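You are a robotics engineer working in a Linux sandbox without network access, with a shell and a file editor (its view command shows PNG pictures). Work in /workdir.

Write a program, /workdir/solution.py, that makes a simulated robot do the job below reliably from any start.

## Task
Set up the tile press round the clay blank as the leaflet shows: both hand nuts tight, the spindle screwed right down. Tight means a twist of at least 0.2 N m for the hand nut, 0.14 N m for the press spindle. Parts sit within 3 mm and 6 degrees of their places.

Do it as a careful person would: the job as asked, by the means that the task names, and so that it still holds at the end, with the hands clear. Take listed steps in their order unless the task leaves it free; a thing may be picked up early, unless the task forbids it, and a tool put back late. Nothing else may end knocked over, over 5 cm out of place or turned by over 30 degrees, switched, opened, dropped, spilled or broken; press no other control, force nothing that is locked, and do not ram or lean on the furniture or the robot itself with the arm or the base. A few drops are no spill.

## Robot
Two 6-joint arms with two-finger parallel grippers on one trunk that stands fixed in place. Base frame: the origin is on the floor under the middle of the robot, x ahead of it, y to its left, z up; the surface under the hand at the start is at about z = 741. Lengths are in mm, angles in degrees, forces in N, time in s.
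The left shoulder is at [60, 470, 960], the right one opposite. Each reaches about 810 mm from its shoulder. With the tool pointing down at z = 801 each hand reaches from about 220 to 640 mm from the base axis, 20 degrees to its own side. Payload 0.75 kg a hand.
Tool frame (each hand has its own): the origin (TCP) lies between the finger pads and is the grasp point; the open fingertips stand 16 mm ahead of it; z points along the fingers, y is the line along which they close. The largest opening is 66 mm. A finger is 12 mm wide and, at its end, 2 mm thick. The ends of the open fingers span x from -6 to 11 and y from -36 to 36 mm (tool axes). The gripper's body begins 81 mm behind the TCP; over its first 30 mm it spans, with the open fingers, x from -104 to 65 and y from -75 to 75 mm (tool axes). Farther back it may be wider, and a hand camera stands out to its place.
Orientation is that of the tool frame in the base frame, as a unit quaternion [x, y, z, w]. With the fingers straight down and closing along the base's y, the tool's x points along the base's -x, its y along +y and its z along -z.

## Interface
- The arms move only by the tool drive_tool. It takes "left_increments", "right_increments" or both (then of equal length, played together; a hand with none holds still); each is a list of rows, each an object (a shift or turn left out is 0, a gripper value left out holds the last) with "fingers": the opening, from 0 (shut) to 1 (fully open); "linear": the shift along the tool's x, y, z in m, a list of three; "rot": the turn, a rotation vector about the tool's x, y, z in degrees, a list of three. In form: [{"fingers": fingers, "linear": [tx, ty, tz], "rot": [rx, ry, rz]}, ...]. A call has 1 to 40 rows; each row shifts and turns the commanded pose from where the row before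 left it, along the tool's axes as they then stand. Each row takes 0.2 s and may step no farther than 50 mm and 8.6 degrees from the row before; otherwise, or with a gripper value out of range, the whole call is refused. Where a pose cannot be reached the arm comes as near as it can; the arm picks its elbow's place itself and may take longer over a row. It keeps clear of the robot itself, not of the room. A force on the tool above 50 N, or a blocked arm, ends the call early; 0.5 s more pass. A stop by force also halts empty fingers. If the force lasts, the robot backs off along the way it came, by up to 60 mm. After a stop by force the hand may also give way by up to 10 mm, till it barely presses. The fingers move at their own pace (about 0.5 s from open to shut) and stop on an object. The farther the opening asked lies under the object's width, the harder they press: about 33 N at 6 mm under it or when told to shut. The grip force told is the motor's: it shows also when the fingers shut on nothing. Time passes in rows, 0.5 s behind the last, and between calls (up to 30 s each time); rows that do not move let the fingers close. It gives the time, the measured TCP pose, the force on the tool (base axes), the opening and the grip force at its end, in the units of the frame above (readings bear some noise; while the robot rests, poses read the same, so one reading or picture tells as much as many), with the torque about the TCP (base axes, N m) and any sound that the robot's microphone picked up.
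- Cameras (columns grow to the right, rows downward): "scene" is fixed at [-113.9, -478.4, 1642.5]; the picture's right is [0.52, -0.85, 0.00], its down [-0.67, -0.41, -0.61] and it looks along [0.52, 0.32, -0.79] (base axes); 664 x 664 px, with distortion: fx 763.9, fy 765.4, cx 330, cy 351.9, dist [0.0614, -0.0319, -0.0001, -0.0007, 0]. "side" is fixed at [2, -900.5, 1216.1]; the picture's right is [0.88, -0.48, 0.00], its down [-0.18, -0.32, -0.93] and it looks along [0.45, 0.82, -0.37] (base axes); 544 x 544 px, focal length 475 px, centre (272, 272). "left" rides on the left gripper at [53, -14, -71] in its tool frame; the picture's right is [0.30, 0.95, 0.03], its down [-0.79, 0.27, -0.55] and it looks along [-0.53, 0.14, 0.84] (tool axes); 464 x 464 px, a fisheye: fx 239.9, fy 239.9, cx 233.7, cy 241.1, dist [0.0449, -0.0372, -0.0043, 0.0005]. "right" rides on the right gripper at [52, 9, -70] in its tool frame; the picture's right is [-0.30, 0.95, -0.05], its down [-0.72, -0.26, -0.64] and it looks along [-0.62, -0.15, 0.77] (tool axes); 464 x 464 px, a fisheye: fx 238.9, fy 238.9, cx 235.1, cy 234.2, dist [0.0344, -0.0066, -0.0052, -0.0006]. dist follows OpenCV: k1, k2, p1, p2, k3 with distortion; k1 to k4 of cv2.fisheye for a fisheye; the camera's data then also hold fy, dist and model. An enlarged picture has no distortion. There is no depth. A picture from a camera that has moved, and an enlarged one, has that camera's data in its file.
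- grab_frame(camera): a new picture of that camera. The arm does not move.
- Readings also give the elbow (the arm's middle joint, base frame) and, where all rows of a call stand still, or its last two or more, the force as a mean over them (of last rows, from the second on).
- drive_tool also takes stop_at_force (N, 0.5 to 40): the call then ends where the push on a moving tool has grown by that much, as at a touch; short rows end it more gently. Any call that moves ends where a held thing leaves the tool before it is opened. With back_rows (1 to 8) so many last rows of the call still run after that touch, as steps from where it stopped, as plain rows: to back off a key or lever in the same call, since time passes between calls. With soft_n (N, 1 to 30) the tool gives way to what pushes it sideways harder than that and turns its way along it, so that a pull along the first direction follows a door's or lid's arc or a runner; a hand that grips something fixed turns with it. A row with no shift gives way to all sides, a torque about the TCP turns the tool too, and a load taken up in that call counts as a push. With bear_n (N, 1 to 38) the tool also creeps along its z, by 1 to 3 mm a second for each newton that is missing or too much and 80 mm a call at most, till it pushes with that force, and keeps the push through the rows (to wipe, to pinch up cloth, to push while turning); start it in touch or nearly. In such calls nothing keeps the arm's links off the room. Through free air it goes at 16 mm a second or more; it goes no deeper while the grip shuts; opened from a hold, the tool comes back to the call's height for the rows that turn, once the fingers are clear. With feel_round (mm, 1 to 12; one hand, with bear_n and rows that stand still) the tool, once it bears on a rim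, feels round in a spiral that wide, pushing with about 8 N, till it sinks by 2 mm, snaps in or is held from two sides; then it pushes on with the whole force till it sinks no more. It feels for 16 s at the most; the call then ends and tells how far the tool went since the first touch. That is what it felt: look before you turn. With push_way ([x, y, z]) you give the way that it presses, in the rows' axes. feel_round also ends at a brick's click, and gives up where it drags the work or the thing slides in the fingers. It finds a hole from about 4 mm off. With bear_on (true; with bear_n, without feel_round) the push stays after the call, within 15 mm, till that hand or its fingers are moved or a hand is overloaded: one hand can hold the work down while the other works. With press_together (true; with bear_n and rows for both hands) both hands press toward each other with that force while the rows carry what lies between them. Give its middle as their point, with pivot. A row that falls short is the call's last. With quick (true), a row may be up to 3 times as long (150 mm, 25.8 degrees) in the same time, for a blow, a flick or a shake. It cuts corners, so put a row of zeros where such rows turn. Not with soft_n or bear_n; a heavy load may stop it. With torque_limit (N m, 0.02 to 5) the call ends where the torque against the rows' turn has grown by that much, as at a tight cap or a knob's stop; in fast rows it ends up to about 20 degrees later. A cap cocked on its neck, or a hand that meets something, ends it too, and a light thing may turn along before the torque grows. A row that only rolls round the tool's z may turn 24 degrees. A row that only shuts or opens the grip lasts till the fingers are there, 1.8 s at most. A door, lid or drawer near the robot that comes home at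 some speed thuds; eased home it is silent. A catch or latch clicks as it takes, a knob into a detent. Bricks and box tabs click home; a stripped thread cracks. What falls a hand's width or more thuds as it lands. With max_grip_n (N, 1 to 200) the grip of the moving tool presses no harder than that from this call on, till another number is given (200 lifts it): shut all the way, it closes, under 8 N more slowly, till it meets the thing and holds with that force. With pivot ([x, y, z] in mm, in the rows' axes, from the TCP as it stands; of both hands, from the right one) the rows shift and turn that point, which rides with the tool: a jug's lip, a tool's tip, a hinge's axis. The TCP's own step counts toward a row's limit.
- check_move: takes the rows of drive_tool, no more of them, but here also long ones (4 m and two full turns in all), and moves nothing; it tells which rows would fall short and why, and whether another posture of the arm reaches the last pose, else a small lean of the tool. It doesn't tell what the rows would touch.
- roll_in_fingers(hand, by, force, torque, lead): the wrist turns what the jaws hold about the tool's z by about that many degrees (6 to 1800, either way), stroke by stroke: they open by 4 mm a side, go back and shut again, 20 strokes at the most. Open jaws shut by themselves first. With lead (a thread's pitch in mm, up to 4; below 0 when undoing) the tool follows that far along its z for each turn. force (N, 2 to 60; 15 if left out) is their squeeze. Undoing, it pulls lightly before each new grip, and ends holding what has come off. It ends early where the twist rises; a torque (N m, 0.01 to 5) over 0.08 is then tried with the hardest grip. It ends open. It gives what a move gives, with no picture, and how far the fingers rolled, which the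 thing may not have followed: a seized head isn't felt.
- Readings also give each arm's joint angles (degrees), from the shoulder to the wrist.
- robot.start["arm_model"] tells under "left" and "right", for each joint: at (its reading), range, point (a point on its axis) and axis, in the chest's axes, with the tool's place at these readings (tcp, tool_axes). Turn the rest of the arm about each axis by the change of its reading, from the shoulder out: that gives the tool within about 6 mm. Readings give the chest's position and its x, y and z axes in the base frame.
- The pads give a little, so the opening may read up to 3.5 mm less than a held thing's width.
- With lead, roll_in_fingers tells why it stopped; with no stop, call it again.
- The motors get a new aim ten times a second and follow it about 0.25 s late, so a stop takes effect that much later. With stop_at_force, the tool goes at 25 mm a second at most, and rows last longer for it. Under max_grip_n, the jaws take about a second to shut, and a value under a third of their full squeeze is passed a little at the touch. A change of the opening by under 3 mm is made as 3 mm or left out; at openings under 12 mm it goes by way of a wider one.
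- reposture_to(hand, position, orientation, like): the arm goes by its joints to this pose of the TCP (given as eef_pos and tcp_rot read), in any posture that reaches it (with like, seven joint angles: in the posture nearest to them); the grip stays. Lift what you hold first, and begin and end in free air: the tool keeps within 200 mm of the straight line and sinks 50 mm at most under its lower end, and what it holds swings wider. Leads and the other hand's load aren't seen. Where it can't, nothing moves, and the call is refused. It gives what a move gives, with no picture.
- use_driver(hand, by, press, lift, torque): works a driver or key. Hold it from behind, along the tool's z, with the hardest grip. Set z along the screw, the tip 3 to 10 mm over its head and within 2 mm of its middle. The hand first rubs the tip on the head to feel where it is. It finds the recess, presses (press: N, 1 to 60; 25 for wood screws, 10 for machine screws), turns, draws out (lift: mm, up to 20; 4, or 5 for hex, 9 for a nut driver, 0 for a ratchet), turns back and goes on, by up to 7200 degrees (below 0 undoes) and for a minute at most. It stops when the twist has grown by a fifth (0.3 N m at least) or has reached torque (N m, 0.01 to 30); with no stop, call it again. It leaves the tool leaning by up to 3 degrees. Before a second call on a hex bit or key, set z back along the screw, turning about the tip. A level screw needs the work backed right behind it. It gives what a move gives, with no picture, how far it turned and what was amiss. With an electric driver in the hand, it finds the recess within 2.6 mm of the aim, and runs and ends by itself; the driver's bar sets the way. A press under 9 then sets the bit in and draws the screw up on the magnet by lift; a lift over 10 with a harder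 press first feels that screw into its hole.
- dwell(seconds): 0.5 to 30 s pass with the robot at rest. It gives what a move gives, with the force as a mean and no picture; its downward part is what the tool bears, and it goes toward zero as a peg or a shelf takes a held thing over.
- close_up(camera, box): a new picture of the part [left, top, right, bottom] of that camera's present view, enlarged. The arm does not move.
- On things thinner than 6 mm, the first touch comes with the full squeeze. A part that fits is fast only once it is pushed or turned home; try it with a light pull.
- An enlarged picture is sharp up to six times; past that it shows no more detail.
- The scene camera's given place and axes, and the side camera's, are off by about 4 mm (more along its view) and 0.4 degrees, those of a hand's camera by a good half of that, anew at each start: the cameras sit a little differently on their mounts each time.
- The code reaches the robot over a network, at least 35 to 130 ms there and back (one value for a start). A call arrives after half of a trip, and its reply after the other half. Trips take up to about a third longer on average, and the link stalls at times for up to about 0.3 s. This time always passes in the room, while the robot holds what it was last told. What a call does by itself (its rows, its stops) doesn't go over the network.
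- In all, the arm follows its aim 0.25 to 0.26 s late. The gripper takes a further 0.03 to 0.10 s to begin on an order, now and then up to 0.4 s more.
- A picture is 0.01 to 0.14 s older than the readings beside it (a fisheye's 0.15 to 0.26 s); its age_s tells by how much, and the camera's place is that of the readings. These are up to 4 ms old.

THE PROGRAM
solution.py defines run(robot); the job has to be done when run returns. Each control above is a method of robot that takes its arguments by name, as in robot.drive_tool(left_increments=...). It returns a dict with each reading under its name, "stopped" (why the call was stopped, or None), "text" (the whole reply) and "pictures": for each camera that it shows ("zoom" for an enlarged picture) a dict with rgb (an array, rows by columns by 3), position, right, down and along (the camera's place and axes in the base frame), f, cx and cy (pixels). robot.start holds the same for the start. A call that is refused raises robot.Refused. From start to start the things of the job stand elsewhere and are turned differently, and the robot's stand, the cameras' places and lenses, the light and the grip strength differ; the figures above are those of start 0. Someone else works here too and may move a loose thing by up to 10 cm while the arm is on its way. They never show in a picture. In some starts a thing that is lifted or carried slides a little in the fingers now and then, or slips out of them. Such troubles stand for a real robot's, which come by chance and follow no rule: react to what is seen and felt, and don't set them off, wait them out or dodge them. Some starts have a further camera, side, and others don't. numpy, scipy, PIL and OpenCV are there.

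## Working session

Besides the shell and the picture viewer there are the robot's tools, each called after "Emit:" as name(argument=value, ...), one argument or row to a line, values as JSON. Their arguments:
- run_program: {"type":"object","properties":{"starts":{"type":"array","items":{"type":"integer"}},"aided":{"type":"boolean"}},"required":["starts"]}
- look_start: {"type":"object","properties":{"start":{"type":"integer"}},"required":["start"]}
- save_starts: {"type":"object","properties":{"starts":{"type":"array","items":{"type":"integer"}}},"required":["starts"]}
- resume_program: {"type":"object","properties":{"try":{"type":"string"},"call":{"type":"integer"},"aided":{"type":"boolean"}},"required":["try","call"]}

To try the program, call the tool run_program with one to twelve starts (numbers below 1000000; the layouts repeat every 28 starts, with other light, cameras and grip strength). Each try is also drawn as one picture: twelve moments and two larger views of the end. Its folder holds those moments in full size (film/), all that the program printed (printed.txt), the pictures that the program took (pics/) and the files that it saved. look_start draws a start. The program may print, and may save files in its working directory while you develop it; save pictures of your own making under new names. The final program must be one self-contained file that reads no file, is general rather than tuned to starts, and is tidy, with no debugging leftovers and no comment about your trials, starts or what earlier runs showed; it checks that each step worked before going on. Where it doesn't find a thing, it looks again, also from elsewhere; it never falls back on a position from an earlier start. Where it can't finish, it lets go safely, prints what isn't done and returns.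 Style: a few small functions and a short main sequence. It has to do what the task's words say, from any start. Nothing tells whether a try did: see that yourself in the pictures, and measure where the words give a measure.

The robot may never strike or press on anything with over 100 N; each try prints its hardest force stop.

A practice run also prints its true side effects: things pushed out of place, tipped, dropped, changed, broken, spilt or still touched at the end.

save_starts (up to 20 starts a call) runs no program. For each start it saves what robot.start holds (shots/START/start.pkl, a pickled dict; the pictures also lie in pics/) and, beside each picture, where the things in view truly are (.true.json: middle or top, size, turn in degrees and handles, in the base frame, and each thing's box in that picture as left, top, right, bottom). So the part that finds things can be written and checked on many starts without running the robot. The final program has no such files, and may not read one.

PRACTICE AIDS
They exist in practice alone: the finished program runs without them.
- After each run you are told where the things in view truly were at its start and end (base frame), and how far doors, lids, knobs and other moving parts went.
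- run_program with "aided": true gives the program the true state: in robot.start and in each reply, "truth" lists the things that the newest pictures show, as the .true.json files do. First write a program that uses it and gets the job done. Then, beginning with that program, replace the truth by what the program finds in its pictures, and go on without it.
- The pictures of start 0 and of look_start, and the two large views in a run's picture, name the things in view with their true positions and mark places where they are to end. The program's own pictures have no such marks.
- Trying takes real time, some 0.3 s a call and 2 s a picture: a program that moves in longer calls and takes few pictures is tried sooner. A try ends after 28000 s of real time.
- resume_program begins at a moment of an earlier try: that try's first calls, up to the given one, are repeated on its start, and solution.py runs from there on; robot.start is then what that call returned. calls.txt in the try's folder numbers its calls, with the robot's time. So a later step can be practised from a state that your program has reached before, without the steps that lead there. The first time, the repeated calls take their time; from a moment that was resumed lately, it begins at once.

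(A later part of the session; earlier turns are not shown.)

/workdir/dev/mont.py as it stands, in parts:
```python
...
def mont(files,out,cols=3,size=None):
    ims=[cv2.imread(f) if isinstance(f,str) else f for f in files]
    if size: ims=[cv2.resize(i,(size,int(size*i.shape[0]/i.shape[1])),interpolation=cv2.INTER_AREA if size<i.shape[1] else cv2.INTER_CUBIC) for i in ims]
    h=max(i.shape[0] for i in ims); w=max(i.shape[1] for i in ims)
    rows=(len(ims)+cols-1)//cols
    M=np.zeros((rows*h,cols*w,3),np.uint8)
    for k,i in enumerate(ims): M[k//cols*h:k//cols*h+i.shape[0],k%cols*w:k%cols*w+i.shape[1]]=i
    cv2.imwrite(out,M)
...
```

Emit:
run_program(
  starts=[0,17,14],
  aided=true,
)

```text
start 0: the program ran to its end; ended at 324 s after 229 calls; force stops 0; side effects: none; picture: runs/005_start0/film.png
truly, at the start (base frame, mm): press base middle [530.0, -102.0, 799.0], turned 172.0 degrees; guide pin middle [388.0, -100.0, 767.0], turned -105.0 degrees; guide pin middle [362.0, -126.0, 767.0], turned 76.0 degrees; flower die middle [413.0, 75.0, 747.0], turned 64.0 degrees; tile mould middle [474.0, 247.0, 750.0], turned 147.0 degrees; clay blank middle [409.0, -344.0, 746.0], turned 69.0 degrees; square punch middle [566.0, -225.0, 754.0], turned -171.0 degrees; press crossbar middle [409.0, -240.0, 750.0], turned -163.0 degrees; hand nut middle [277.0, -315.0, 748.0], turned 38.0 degrees; hand nut middle [303.0, 222.0, 748.0], turned 13.0 degrees; press spindle middle [655.0, -404.0, 756.0], turned -132.0 degrees; spindle holder middle [516.0, -387.0, 760.0], turned -62.0 degrees; pin holder middle [375.0, -113.0, 750.0], turned -134.0 degrees; folded orange t-shirt middle [407.0, 430.0, 770.0]; folded orange t-shirt middle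 [403.0, 422.0, 750.0]; leaflet middle [769.0, -45.0, 884.0], turned -96.0 degrees
truly, at the end (base frame, mm): press base middle [530.0, -102.0, 799.0], turned 172.0 degrees; guide pin middle [388.0, -100.0, 767.0], turned -105.0 degrees; guide pin middle [362.0, -126.0, 767.0], turned 76.0 degrees; flower die middle [413.0, 75.0, 747.0], turned 64.0 degrees; tile mould middle [474.0, 247.0, 750.0], turned 147.0 degrees; clay blank middle [409.0, -344.0, 746.0], turned 69.0 degrees; square punch middle [566.0, -225.0, 754.0], turned -171.0 degrees; press crossbar middle [409.0, -240.0, 750.0], turned -163.0 degrees; hand nut middle [277.0, -315.0, 748.0], turned 38.0 degrees; hand nut middle [303.0, 222.0, 748.0], turned 13.0 degrees; press spindle middle [655.0, -404.0, 756.0], turned -132.0 degrees; folded orange t-shirt middle [407.0, 430.0, 770.0]; folded orange t-shirt middle [403.0, 422.0, 750.0]; spindle holder middle [516.0, -387.0, 760.0], turned -62.0 degrees
 cmd [351.3 142.8 943.8] err [-0.4  0.2 -2.8] [ 0.1  0.3 -0.1] F [3.2, -3.8, 0.1] [0.1, 0.04, -0.02] op 66.0 0.1 
cal left t 252.9 cmd [352.2 307.4 982.2] err [ 0.3 -3.3 -1.1] [-0.8  0.3  0.4] F [3.1, -2.0, -0.3] [-0.1, -0.1, -0.02] op 66.0 0.0 
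cal left t 259.3 cmd [411.2  22.6 911. ] err [0.5 1.7 2.9] [-0.1 -0.2  0. ] F [-4.6, 6.0, -1.9] [-0.1, -0.07, 0.01] op 66.0 0.1 
cal left t 261.5 cmd [363.4  42.9 982.4] err [  0.1  -1.1 -10. ] [0.8 0.7 0.2] F [-0.8, 2.3, -1.4] [-0.08, -0.02, -0.01] op 66.0 0.0 
cal left t 266.2 cmd [491.2 185.  928.9] err [-1.8 -0.7 -9.5] [0.5 1.2 0.5] F [6.0, -3.8, 0.4] [0.09, 0.08, -0.03] op 66.0 0.0 
cal left t 271.4 cmd [362.3  63.9 998.4] err [1.  1.2 5.2] [-0.3 -0.5  0.3] F [-5.2, 6.1, -2.4] [-0.06, -0.12, 0.06] op 66.0 0.1 
cal left t 275.9 cmd [318.3 326.6 973.6] err [-0.9 -3.  -1.4] [-0.8  0.4 -0.1] F [2.2, -1.9, 0.1] [0.01, 0.14, -0.02] op 66.0 0.1 
cal left t 278.3 cmd [365.8 210.4 931.8] err [-5.2  3.8  0.5] [-0.6  0.5 -0.1] F [-2.8, 2.0, 0.1] [0.06, 0.11, 0.01] op 66.0 0.0 
cal left t 281.0 cmd [306.3  33.2 943. ] err [-5.   1.   2.5] [-0.2 -0.3 -0.4] F [-2.4, 5.2, -0.7] [-0.08, -0.06, -0.01] op 66.0 0.1 
cal left t 285.3 cmd [300.3 213.6 956.7] err [-2.8 -1.4 -1.3] [-0.1  0.3  0.3] F [2.5, -2.8, 0.9] [0.03, 0.07, 0.04] op 66.0 0.1 
cal left t 289.6 cmd [308.3 295.4 916.7] err [ 0.8 -2.5  4. ] [-1.3 -0.7 -0.1] F [0.6, 0.1, 0.8] [-0.06, -0.07, 0.0] op 66.0 0.0 
cal left t 293.4 cmd [330.7 212.8 997.4] err [-1.9  1.7  1.1] [-0.5 -0.2 -0.2] F [-2.7, 2.1, -0.7] [-0.03, -0.08, -0.02] op 66.0 0.1 
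cal left t 300.4 cmd [332.4 176.9 981.3] err [ 0.6  0.3 -3.4] [0.1 0.8 0.5] F [3.3, -3.4, 0.6] [0.08, 0.11, 0.0] op 66.0 0.1 
cal left t 303.5 cmd [356.6 107.1 990.2] err [-1.1  2.3  2.5] [-0.6  0.2  0.1] F [-2.8, 4.4, -1.4] [-0.09, -0.05, 0.0] op 66.0 0.1 
cal left t 308.9 cmd [317.7 150.3 978.8] err [-0.5 -0.2 -4.1] [ 0.4  0.7 -0.5] F [2.6, -3.2, 0.5] [0.13, 0.02, -0.01] op 66.0 0.1 
cal left t 314.7 cmd [425.3  92.9 903.6] err [-2.9  2.8  2. ] [-0.1  0.6  0.5] F [-1.6, 3.1, 0.0] [0.06, 0.1, 0.06] op 66.0 0.2 
cal left t 317.4 cmd [441.6  67.2 909.7] err [ 0.4 -0.   2.6] [-0.2 -0.2 -0.2] F [-4.9, 4.7, -1.2] [-0.06, -0.11, -0.01] op 66.0 0.0 
cal left t 320.3 cmd [429.5 140.8 989.8] err [ 0.4 -0.  -3.2] [ 0.3  0.6 -0.2] F [4.6, -2.9, -0.3] [0.1, 0.04, -0.02] op 66.0 0.0 
park left t 324.4 cmd [ 258.5  505.  1049.9] err [ 1.4 -0.7 -1.5] [-1.2 -0.3 -0.4] F [2.1, -0.1, 1.2] [-0.01, -0.15, -0.03] op 66.0 0.1 
real 235.82639026641846

start 17: the program ran to its end; ended at 322 s after 229 calls; force stops 0; side effects: none; picture: runs/005_start17/film.png
truly, at the start (base frame, mm): press base middle [528.0, 11.0, 808.0], turned -89.0 degrees; guide pin middle [357.0, 281.0, 773.0], turned 95.0 degrees; guide pin middle [336.0, 248.0, 773.0], turned 105.0 degrees; flower die middle [477.0, 179.0, 752.0], turned -76.0 degrees; tile mould middle [616.0, 307.0, 755.0], turned 30.0 degrees; clay blank middle [404.0, -152.0, 751.0], turned 91.0 degrees; square punch middle [286.0, -224.0, 759.0], turned 94.0 degrees; press crossbar middle [357.0, 18.0, 755.0], turned -80.0 degrees; hand nut middle [313.0, -165.0, 753.0], turned -66.0 degrees; hand nut middle [426.0, 404.0, 753.0], turned -116.0 degrees; press spindle middle [460.0, -260.0, 761.0], turned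 23.0 degrees; spindle holder middle [520.0, -198.0, 765.0], turned 46.0 degrees; pin holder middle [346.0, 264.0, 755.0], turned -122.0 degrees
truly, at the end (base frame, mm): press base middle [528.0, 11.0, 808.0], turned -89.0 degrees; guide pin middle [357.0, 281.0, 773.0], turned 95.0 degrees; guide pin middle [336.0, 248.0, 773.0], turned 105.0 degrees; flower die middle [477.0, 179.0, 752.0], turned -76.0 degrees; tile mould middle [616.0, 307.0, 755.0], turned 30.0 degrees; clay blank middle [404.0, -152.0, 751.0], turned 91.0 degrees; square punch middle [286.0, -224.0, 759.0], turned 94.0 degrees; press crossbar middle [357.0, 18.0, 755.0], turned -80.0 degrees; hand nut middle [313.0, -165.0, 753.0], turned -66.0 degrees; hand nut middle [426.0, 404.0, 753.0], turned -116.0 degrees; press spindle middle [460.0, -260.0, 761.0], turned 23.0 degrees; folded orange t-shirt middle [414.0, 606.0, 775.0]; folded orange t-shirt middle [410.0, 599.0, 755.0]; pin holder middle [346.0, 264.0, 755.0], turned -122.0 degrees
351.3 142.8 947.8] err [-1.3 -1.4 -1.4] [-0.1  0.5 -0.3] F [2.8, -2.7, 0.1] [-0.05, 0.01, 0.03] op 65.9 0.0 
cal left t 251.5 cmd [352.2 307.4 986.2] err [-0.6 -1.8 -2.7] [-0.4  0.6  0.3] F [2.6, -2.0, 1.2] [0.02, 0.06, 0.02] op 65.9 0.0 
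cal left t 257.8 cmd [411.2  22.6 915. ] err [1.  1.8 2.7] [0.1 0.1 0.3] F [-4.3, 4.7, -1.1] [-0.01, -0.05, 0.02] op 65.9 0.0 
cal left t 259.9 cmd [363.4  42.9 986.4] err [ -4.7  -2.8 -12.9] [1.  1.2 0.2] F [0.4, -2.3, -1.8] [-0.06, -0.01, 0.02] op 65.9 0.0 
cal left t 264.7 cmd [491.2 185.  932.9] err [  0.6  -0.6 -12.1] [0.5 1.4 0.2] F [5.5, -4.2, 0.5] [0.03, 0.1, -0.02] op 65.9 0.1 
cal left t 269.7 cmd [ 362.3   63.9 1002.4] err [-0.5  0.9  2.8] [ 0.2 -0.3  0.6] F [-4.0, 5.8, -1.7] [0.01, -0.07, 0.04] op 65.9 0.1 
cal left t 274.0 cmd [318.3 326.6 977.6] err [ 0.2 -2.3 -0.1] [-0.5  0.7 -0.3] F [2.7, -2.4, 0.7] [-0.02, 0.05, 0.01] op 65.9 0.1 
cal left t 276.5 cmd [365.8 210.4 935.8] err [-4.6  0.2  2. ] [-0.4  0.3 -0. ] F [-1.8, 2.0, -0.1] [0.01, 0.09, 0.02] op 65.9 0.1 
cal left t 279.2 cmd [306.3  33.2 947. ] err [-2.7  2.4 -2.4] [-0.1 -0.3 -0.2] F [-3.3, 4.9, -1.3] [-0.06, -0.06, 0.03] op 65.9 0.0 
cal left t 283.7 cmd [300.3 213.6 960.7] err [-1.   0.1 -2.1] [0.1 0.5 0.3] F [2.1, -1.7, 0.1] [-0.07, -0.02, 0.03] op 65.9 0.0 
cal left t 287.7 cmd [308.3 295.4 920.7] err [-0.2 -2.1  5. ] [-0.9 -0.5 -0.2] F [1.1, -1.0, 0.7] [-0.02, -0.03, 0.01] op 65.9 0.0 
cal left t 291.4 cmd [ 330.7  212.8 1001.4] err [-1.8  2.9  0.3] [-0.2  0.   0.1] F [-3.7, 2.5, -1.4] [0.03, -0.12, 0.01] op 65.9 0.1 
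cal left t 298.3 cmd [332.4 176.9 985.3] err [-1.4 -0.3 -3.7] [0.4 0.9 0.4] F [3.5, -3.5, -0.9] [0.04, 0.07, 0.02] op 65.9 0.1 
cal left t 301.3 cmd [356.6 107.1 994.2] err [-3.1  1.6  2.5] [-0.2  0.3 -0. ] F [-2.6, 4.7, -2.3] [-0.1, -0.03, -0.01] op 65.9 0.0 
cal left t 306.8 cmd [317.7 150.3 982.8] err [-0.7 -1.3 -3.3] [ 0.4  0.4 -0.2] F [3.3, -3.9, -0.3] [0.09, 0.02, 0.02] op 65.9 0.1 
cal left t 312.6 cmd [425.3  92.9 907.6] err [-4.   2.6  0.3] [-0.   0.8  0.7] F [-2.1, 3.3, 0.1] [0.02, 0.08, 0.05] op 65.9 0.2 
cal left t 315.3 cmd [441.6  67.2 913.7] err [-0.   1.3  2.3] [ 0.3 -0.   0.2] F [-5.3, 4.9, -1.1] [0.02, -0.08, 0.0] op 65.9 0.1 
cal left t 318.1 cmd [429.5 140.8 993.8] err [ 1.3  0.7 -6.5] [ 0.5  0.8 -0.2] F [3.7, -2.4, 0.6] [0.07, 0.04, -0.03] op 65.9 0.2 
park left t 322.2 cmd [ 258.5  505.  1049.9] err [-0.8 -1.7 -0.5] [-1.1 -0.1 -0. ] F [2.2, -0.1, 0.5] [-0.03, -0.08, -0.02] op 65.9 0.1 
real 232.87193250656128

start 14: the program ran to its end; ended at 343 s after 232 calls; force stops 0; side effects: none; picture: runs/005_start14/film.png
truly, at the start (base frame, mm): press base middle [404.0, -15.0, 799.0], turned -99.0 degrees; guide pin middle [291.0, 74.0, 765.0], turned 19.0 degrees; guide pin middle [271.0, 39.0, 765.0], turned 174.0 degrees; flower die middle [490.0, 148.0, 744.0], turned 132.0 degrees; tile mould middle [552.0, 53.0, 747.0], turned 27.0 degrees; clay blank middle [324.0, 270.0, 743.0], turned -73.0 degrees; square punch middle [417.0, -202.0, 751.0], turned 165.0 degrees; press crossbar middle [259.0, -121.0, 747.0], turned -98.0 degrees; hand nut middle [350.0, -268.0, 745.0], turned 84.0 degrees; hand nut middle [216.0, -330.0, 745.0], turned -144.0 degrees; press spindle middle [517.0, -265.0, 753.0], turned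 158.0 degrees; pin holder middle [281.0, 57.0, 747.0], turned -120.0 degrees; spindle holder middle [444.0, -320.0, 757.0], turned -121.0 degrees
truly, at the end (base frame, mm): press base middle [404.0, -15.0, 799.0], turned -99.0 degrees; guide pin middle [291.0, 74.0, 765.0], turned 19.0 degrees; guide pin middle [271.0, 39.0, 765.0], turned 174.0 degrees; flower die middle [490.0, 148.0, 744.0], turned 132.0 degrees; tile mould middle [552.0, 53.0, 747.0], turned 27.0 degrees; clay blank middle [324.0, 270.0, 743.0], turned -73.0 degrees; square punch middle [417.0, -202.0, 751.0], turned 165.0 degrees; press crossbar middle [259.0, -121.0, 747.0], turned -98.0 degrees; hand nut middle [350.0, -268.0, 745.0], turned 84.0 degrees; hand nut middle [216.0, -330.0, 745.0], turned -144.0 degrees; press spindle middle [517.0, -265.0, 753.0], turned 158.0 degrees; folded orange t-shirt middle [483.0, 498.0, 767.0]; folded orange t-shirt middle [481.0, 490.0, 747.0]; spindle holder middle [444.0, -320.0, 757.0], turned -121.0 degrees
0.1 
cal left t 263.4 cmd [351.3 142.8 939.8] err [-2.1 -2.4 -3.2] [ 0.3  0.4 -0. ] F [1.2, -1.3, -2.0] [-0.08, -0.04, 0.0] op 66.1 0.0 
cal left t 268.9 cmd [352.2 307.4 978.2] err [-1.6 -3.2 -0.6] [-0.7  0.2  0.3] F [3.3, -2.9, 0.9] [-0.02, -0.02, -0.01] op 66.1 0.0 
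cal left t 275.4 cmd [411.2  22.6 907. ] err [-0.1  2.5  3.5] [0.2 0.  0. ] F [-4.2, 4.9, -0.8] [0.09, 0.04, 0.0] op 66.1 0.0 
cal left t 277.6 cmd [363.4  42.9 978.4] err [ -2.   -2.6 -12.9] [1.  1.  0.6] F [1.0, -1.1, -1.3] [-0.07, -0.01, 0.0] op 66.1 0.1 
cal left t 282.5 cmd [491.2 185.  924.9] err [-1.5 -0.8 -8.9] [0.3 1.1 0.5] F [6.2, -3.9, 0.9] [0.07, 0.09, 0.01] op 66.1 0.1 
cal left t 287.8 cmd [362.3  63.9 994.4] err [0.6 0.2 2.4] [-0.1 -0.5  0.5] F [-1.4, 1.1, -0.2] [0.01, -0.06, 0.0] op 66.1 0.0 
cal left t 292.3 cmd [318.3 326.6 969.6] err [-0.9 -3.  -0.7] [-0.7  0.2  0.1] F [3.2, -1.5, 0.1] [-0.03, 0.07, 0.0] op 66.1 0.0 
cal left t 294.9 cmd [365.8 210.4 927.8] err [-3.8  2.6  1.2] [-0.2  0.2 -0. ] F [-1.6, 2.0, -0.4] [0.1, 0.1, -0.01] op 66.1 0.0 
cal left t 297.9 cmd [306.3  33.2 939. ] err [-0.7 -0.   1.7] [-0.1 -0.5 -0.1] F [-2.2, 3.5, -1.3] [-0.08, -0.1, -0.02] op 66.1 0.0 
cal left t 302.4 cmd [300.3 213.6 952.7] err [-1.1 -2.6 -0.7] [0.  0.3 0.3] F [1.3, -3.5, 0.3] [0.04, 0.09, 0.02] op 66.1 0.0 
cal left t 306.6 cmd [308.3 295.4 912.7] err [ 1.  -2.7  3.1] [-0.7 -0.7 -0.1] F [0.7, -0.6, 1.1] [-0.04, -0.06, -0.02] op 66.1 0.1 
cal left t 310.5 cmd [330.7 212.8 993.4] err [-1.4  2.3  0.3] [-0.4 -0.3  0.2] F [-3.1, 2.2, -1.0] [0.01, -0.11, 0.01] op 66.1 0.0 
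cal left t 317.6 cmd [332.4 176.9 977.3] err [ 0.7 -0.9 -3.2] [0.1 0.6 0.6] F [2.9, -2.9, 0.6] [0.06, 0.05, 0.04] op 66.1 0.1 
cal left t 320.9 cmd [356.6 107.1 986.2] err [-0.7  1.4  2.7] [-0.2  0.1  0.2] F [-2.4, 3.7, -1.0] [-0.1, 0.03, -0.02] op 66.1 0.0 
cal left t 326.6 cmd [317.7 150.3 974.8] err [ 0.7 -1.8 -3.2] [0.5 0.5 0. ] F [2.4, -3.9, -0.3] [0.08, 0.01, 0.01] op 66.1 0.0 
cal left t 332.4 cmd [425.3  92.9 899.6] err [-1.   2.6  2.3] [-0.2  0.1  0.8] F [-3.6, 3.5, 0.0] [0.05, 0.06, 0.05] op 66.1 0.1 
cal left t 335.3 cmd [441.6  67.2 905.7] err [1.1 1.6 2.9] [-0.  -0.3  0.5] F [-4.5, 5.4, -0.6] [-0.06, -0.07, 0.0] op 66.1 0.0 
cal left t 338.4 cmd [429.5 140.8 985.8] err [ 1.3 -0.2 -5.3] [0.4 0.9 0. ] F [4.1, -4.4, 0.3] [0.07, 0.01, -0.03] op 66.1 0.0 
park left t 342.7 cmd [ 258.5  505.  1049.9] err [ 0.8 -0.1 -1.5] [-1.2 -0.5 -0. ] F [2.0, 0.5, 1.6] [-0.01, -0.12, 0.0] op 66.1 0.1 
real 249.2743377685547
```

```bash
cd /workdir; cat > /tmp/a.py <<'E'
import sys; sys.path.insert(0,'dev')
import pickle; from mont import *
L=pickle.load(open('runs/005_start17/log.pkl','rb'))
ims=[l['pic']['rgb'][...,::-1] for l in L[1:] if l['tag']!='cal' and l['cam']!='scene']
print([l['tag'] for l in L[1:] if l['tag']!='cal' and l['cam']!='scene'])
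mont(ims,'/tmp/m1.png',4)
ims=[l['pic']['rgb'][...,::-1] for l in L[1:] if l['cam']=='scene']
mont(ims,'/tmp/m2.png',4,464)
E
python3 /tmp/a.py; grep -v '^cal\|^park' runs/005_start14/printed.txt | grep -v cmd | head
```

```text
['clay blank', 'square punch', 'press crossbar', 'hand nut', 'press spindle', 'spindle holder', 'flower die', 'tile mould', 'press crossbar', 'hand nut', 'pin holder']
real 249.2743377685547
```

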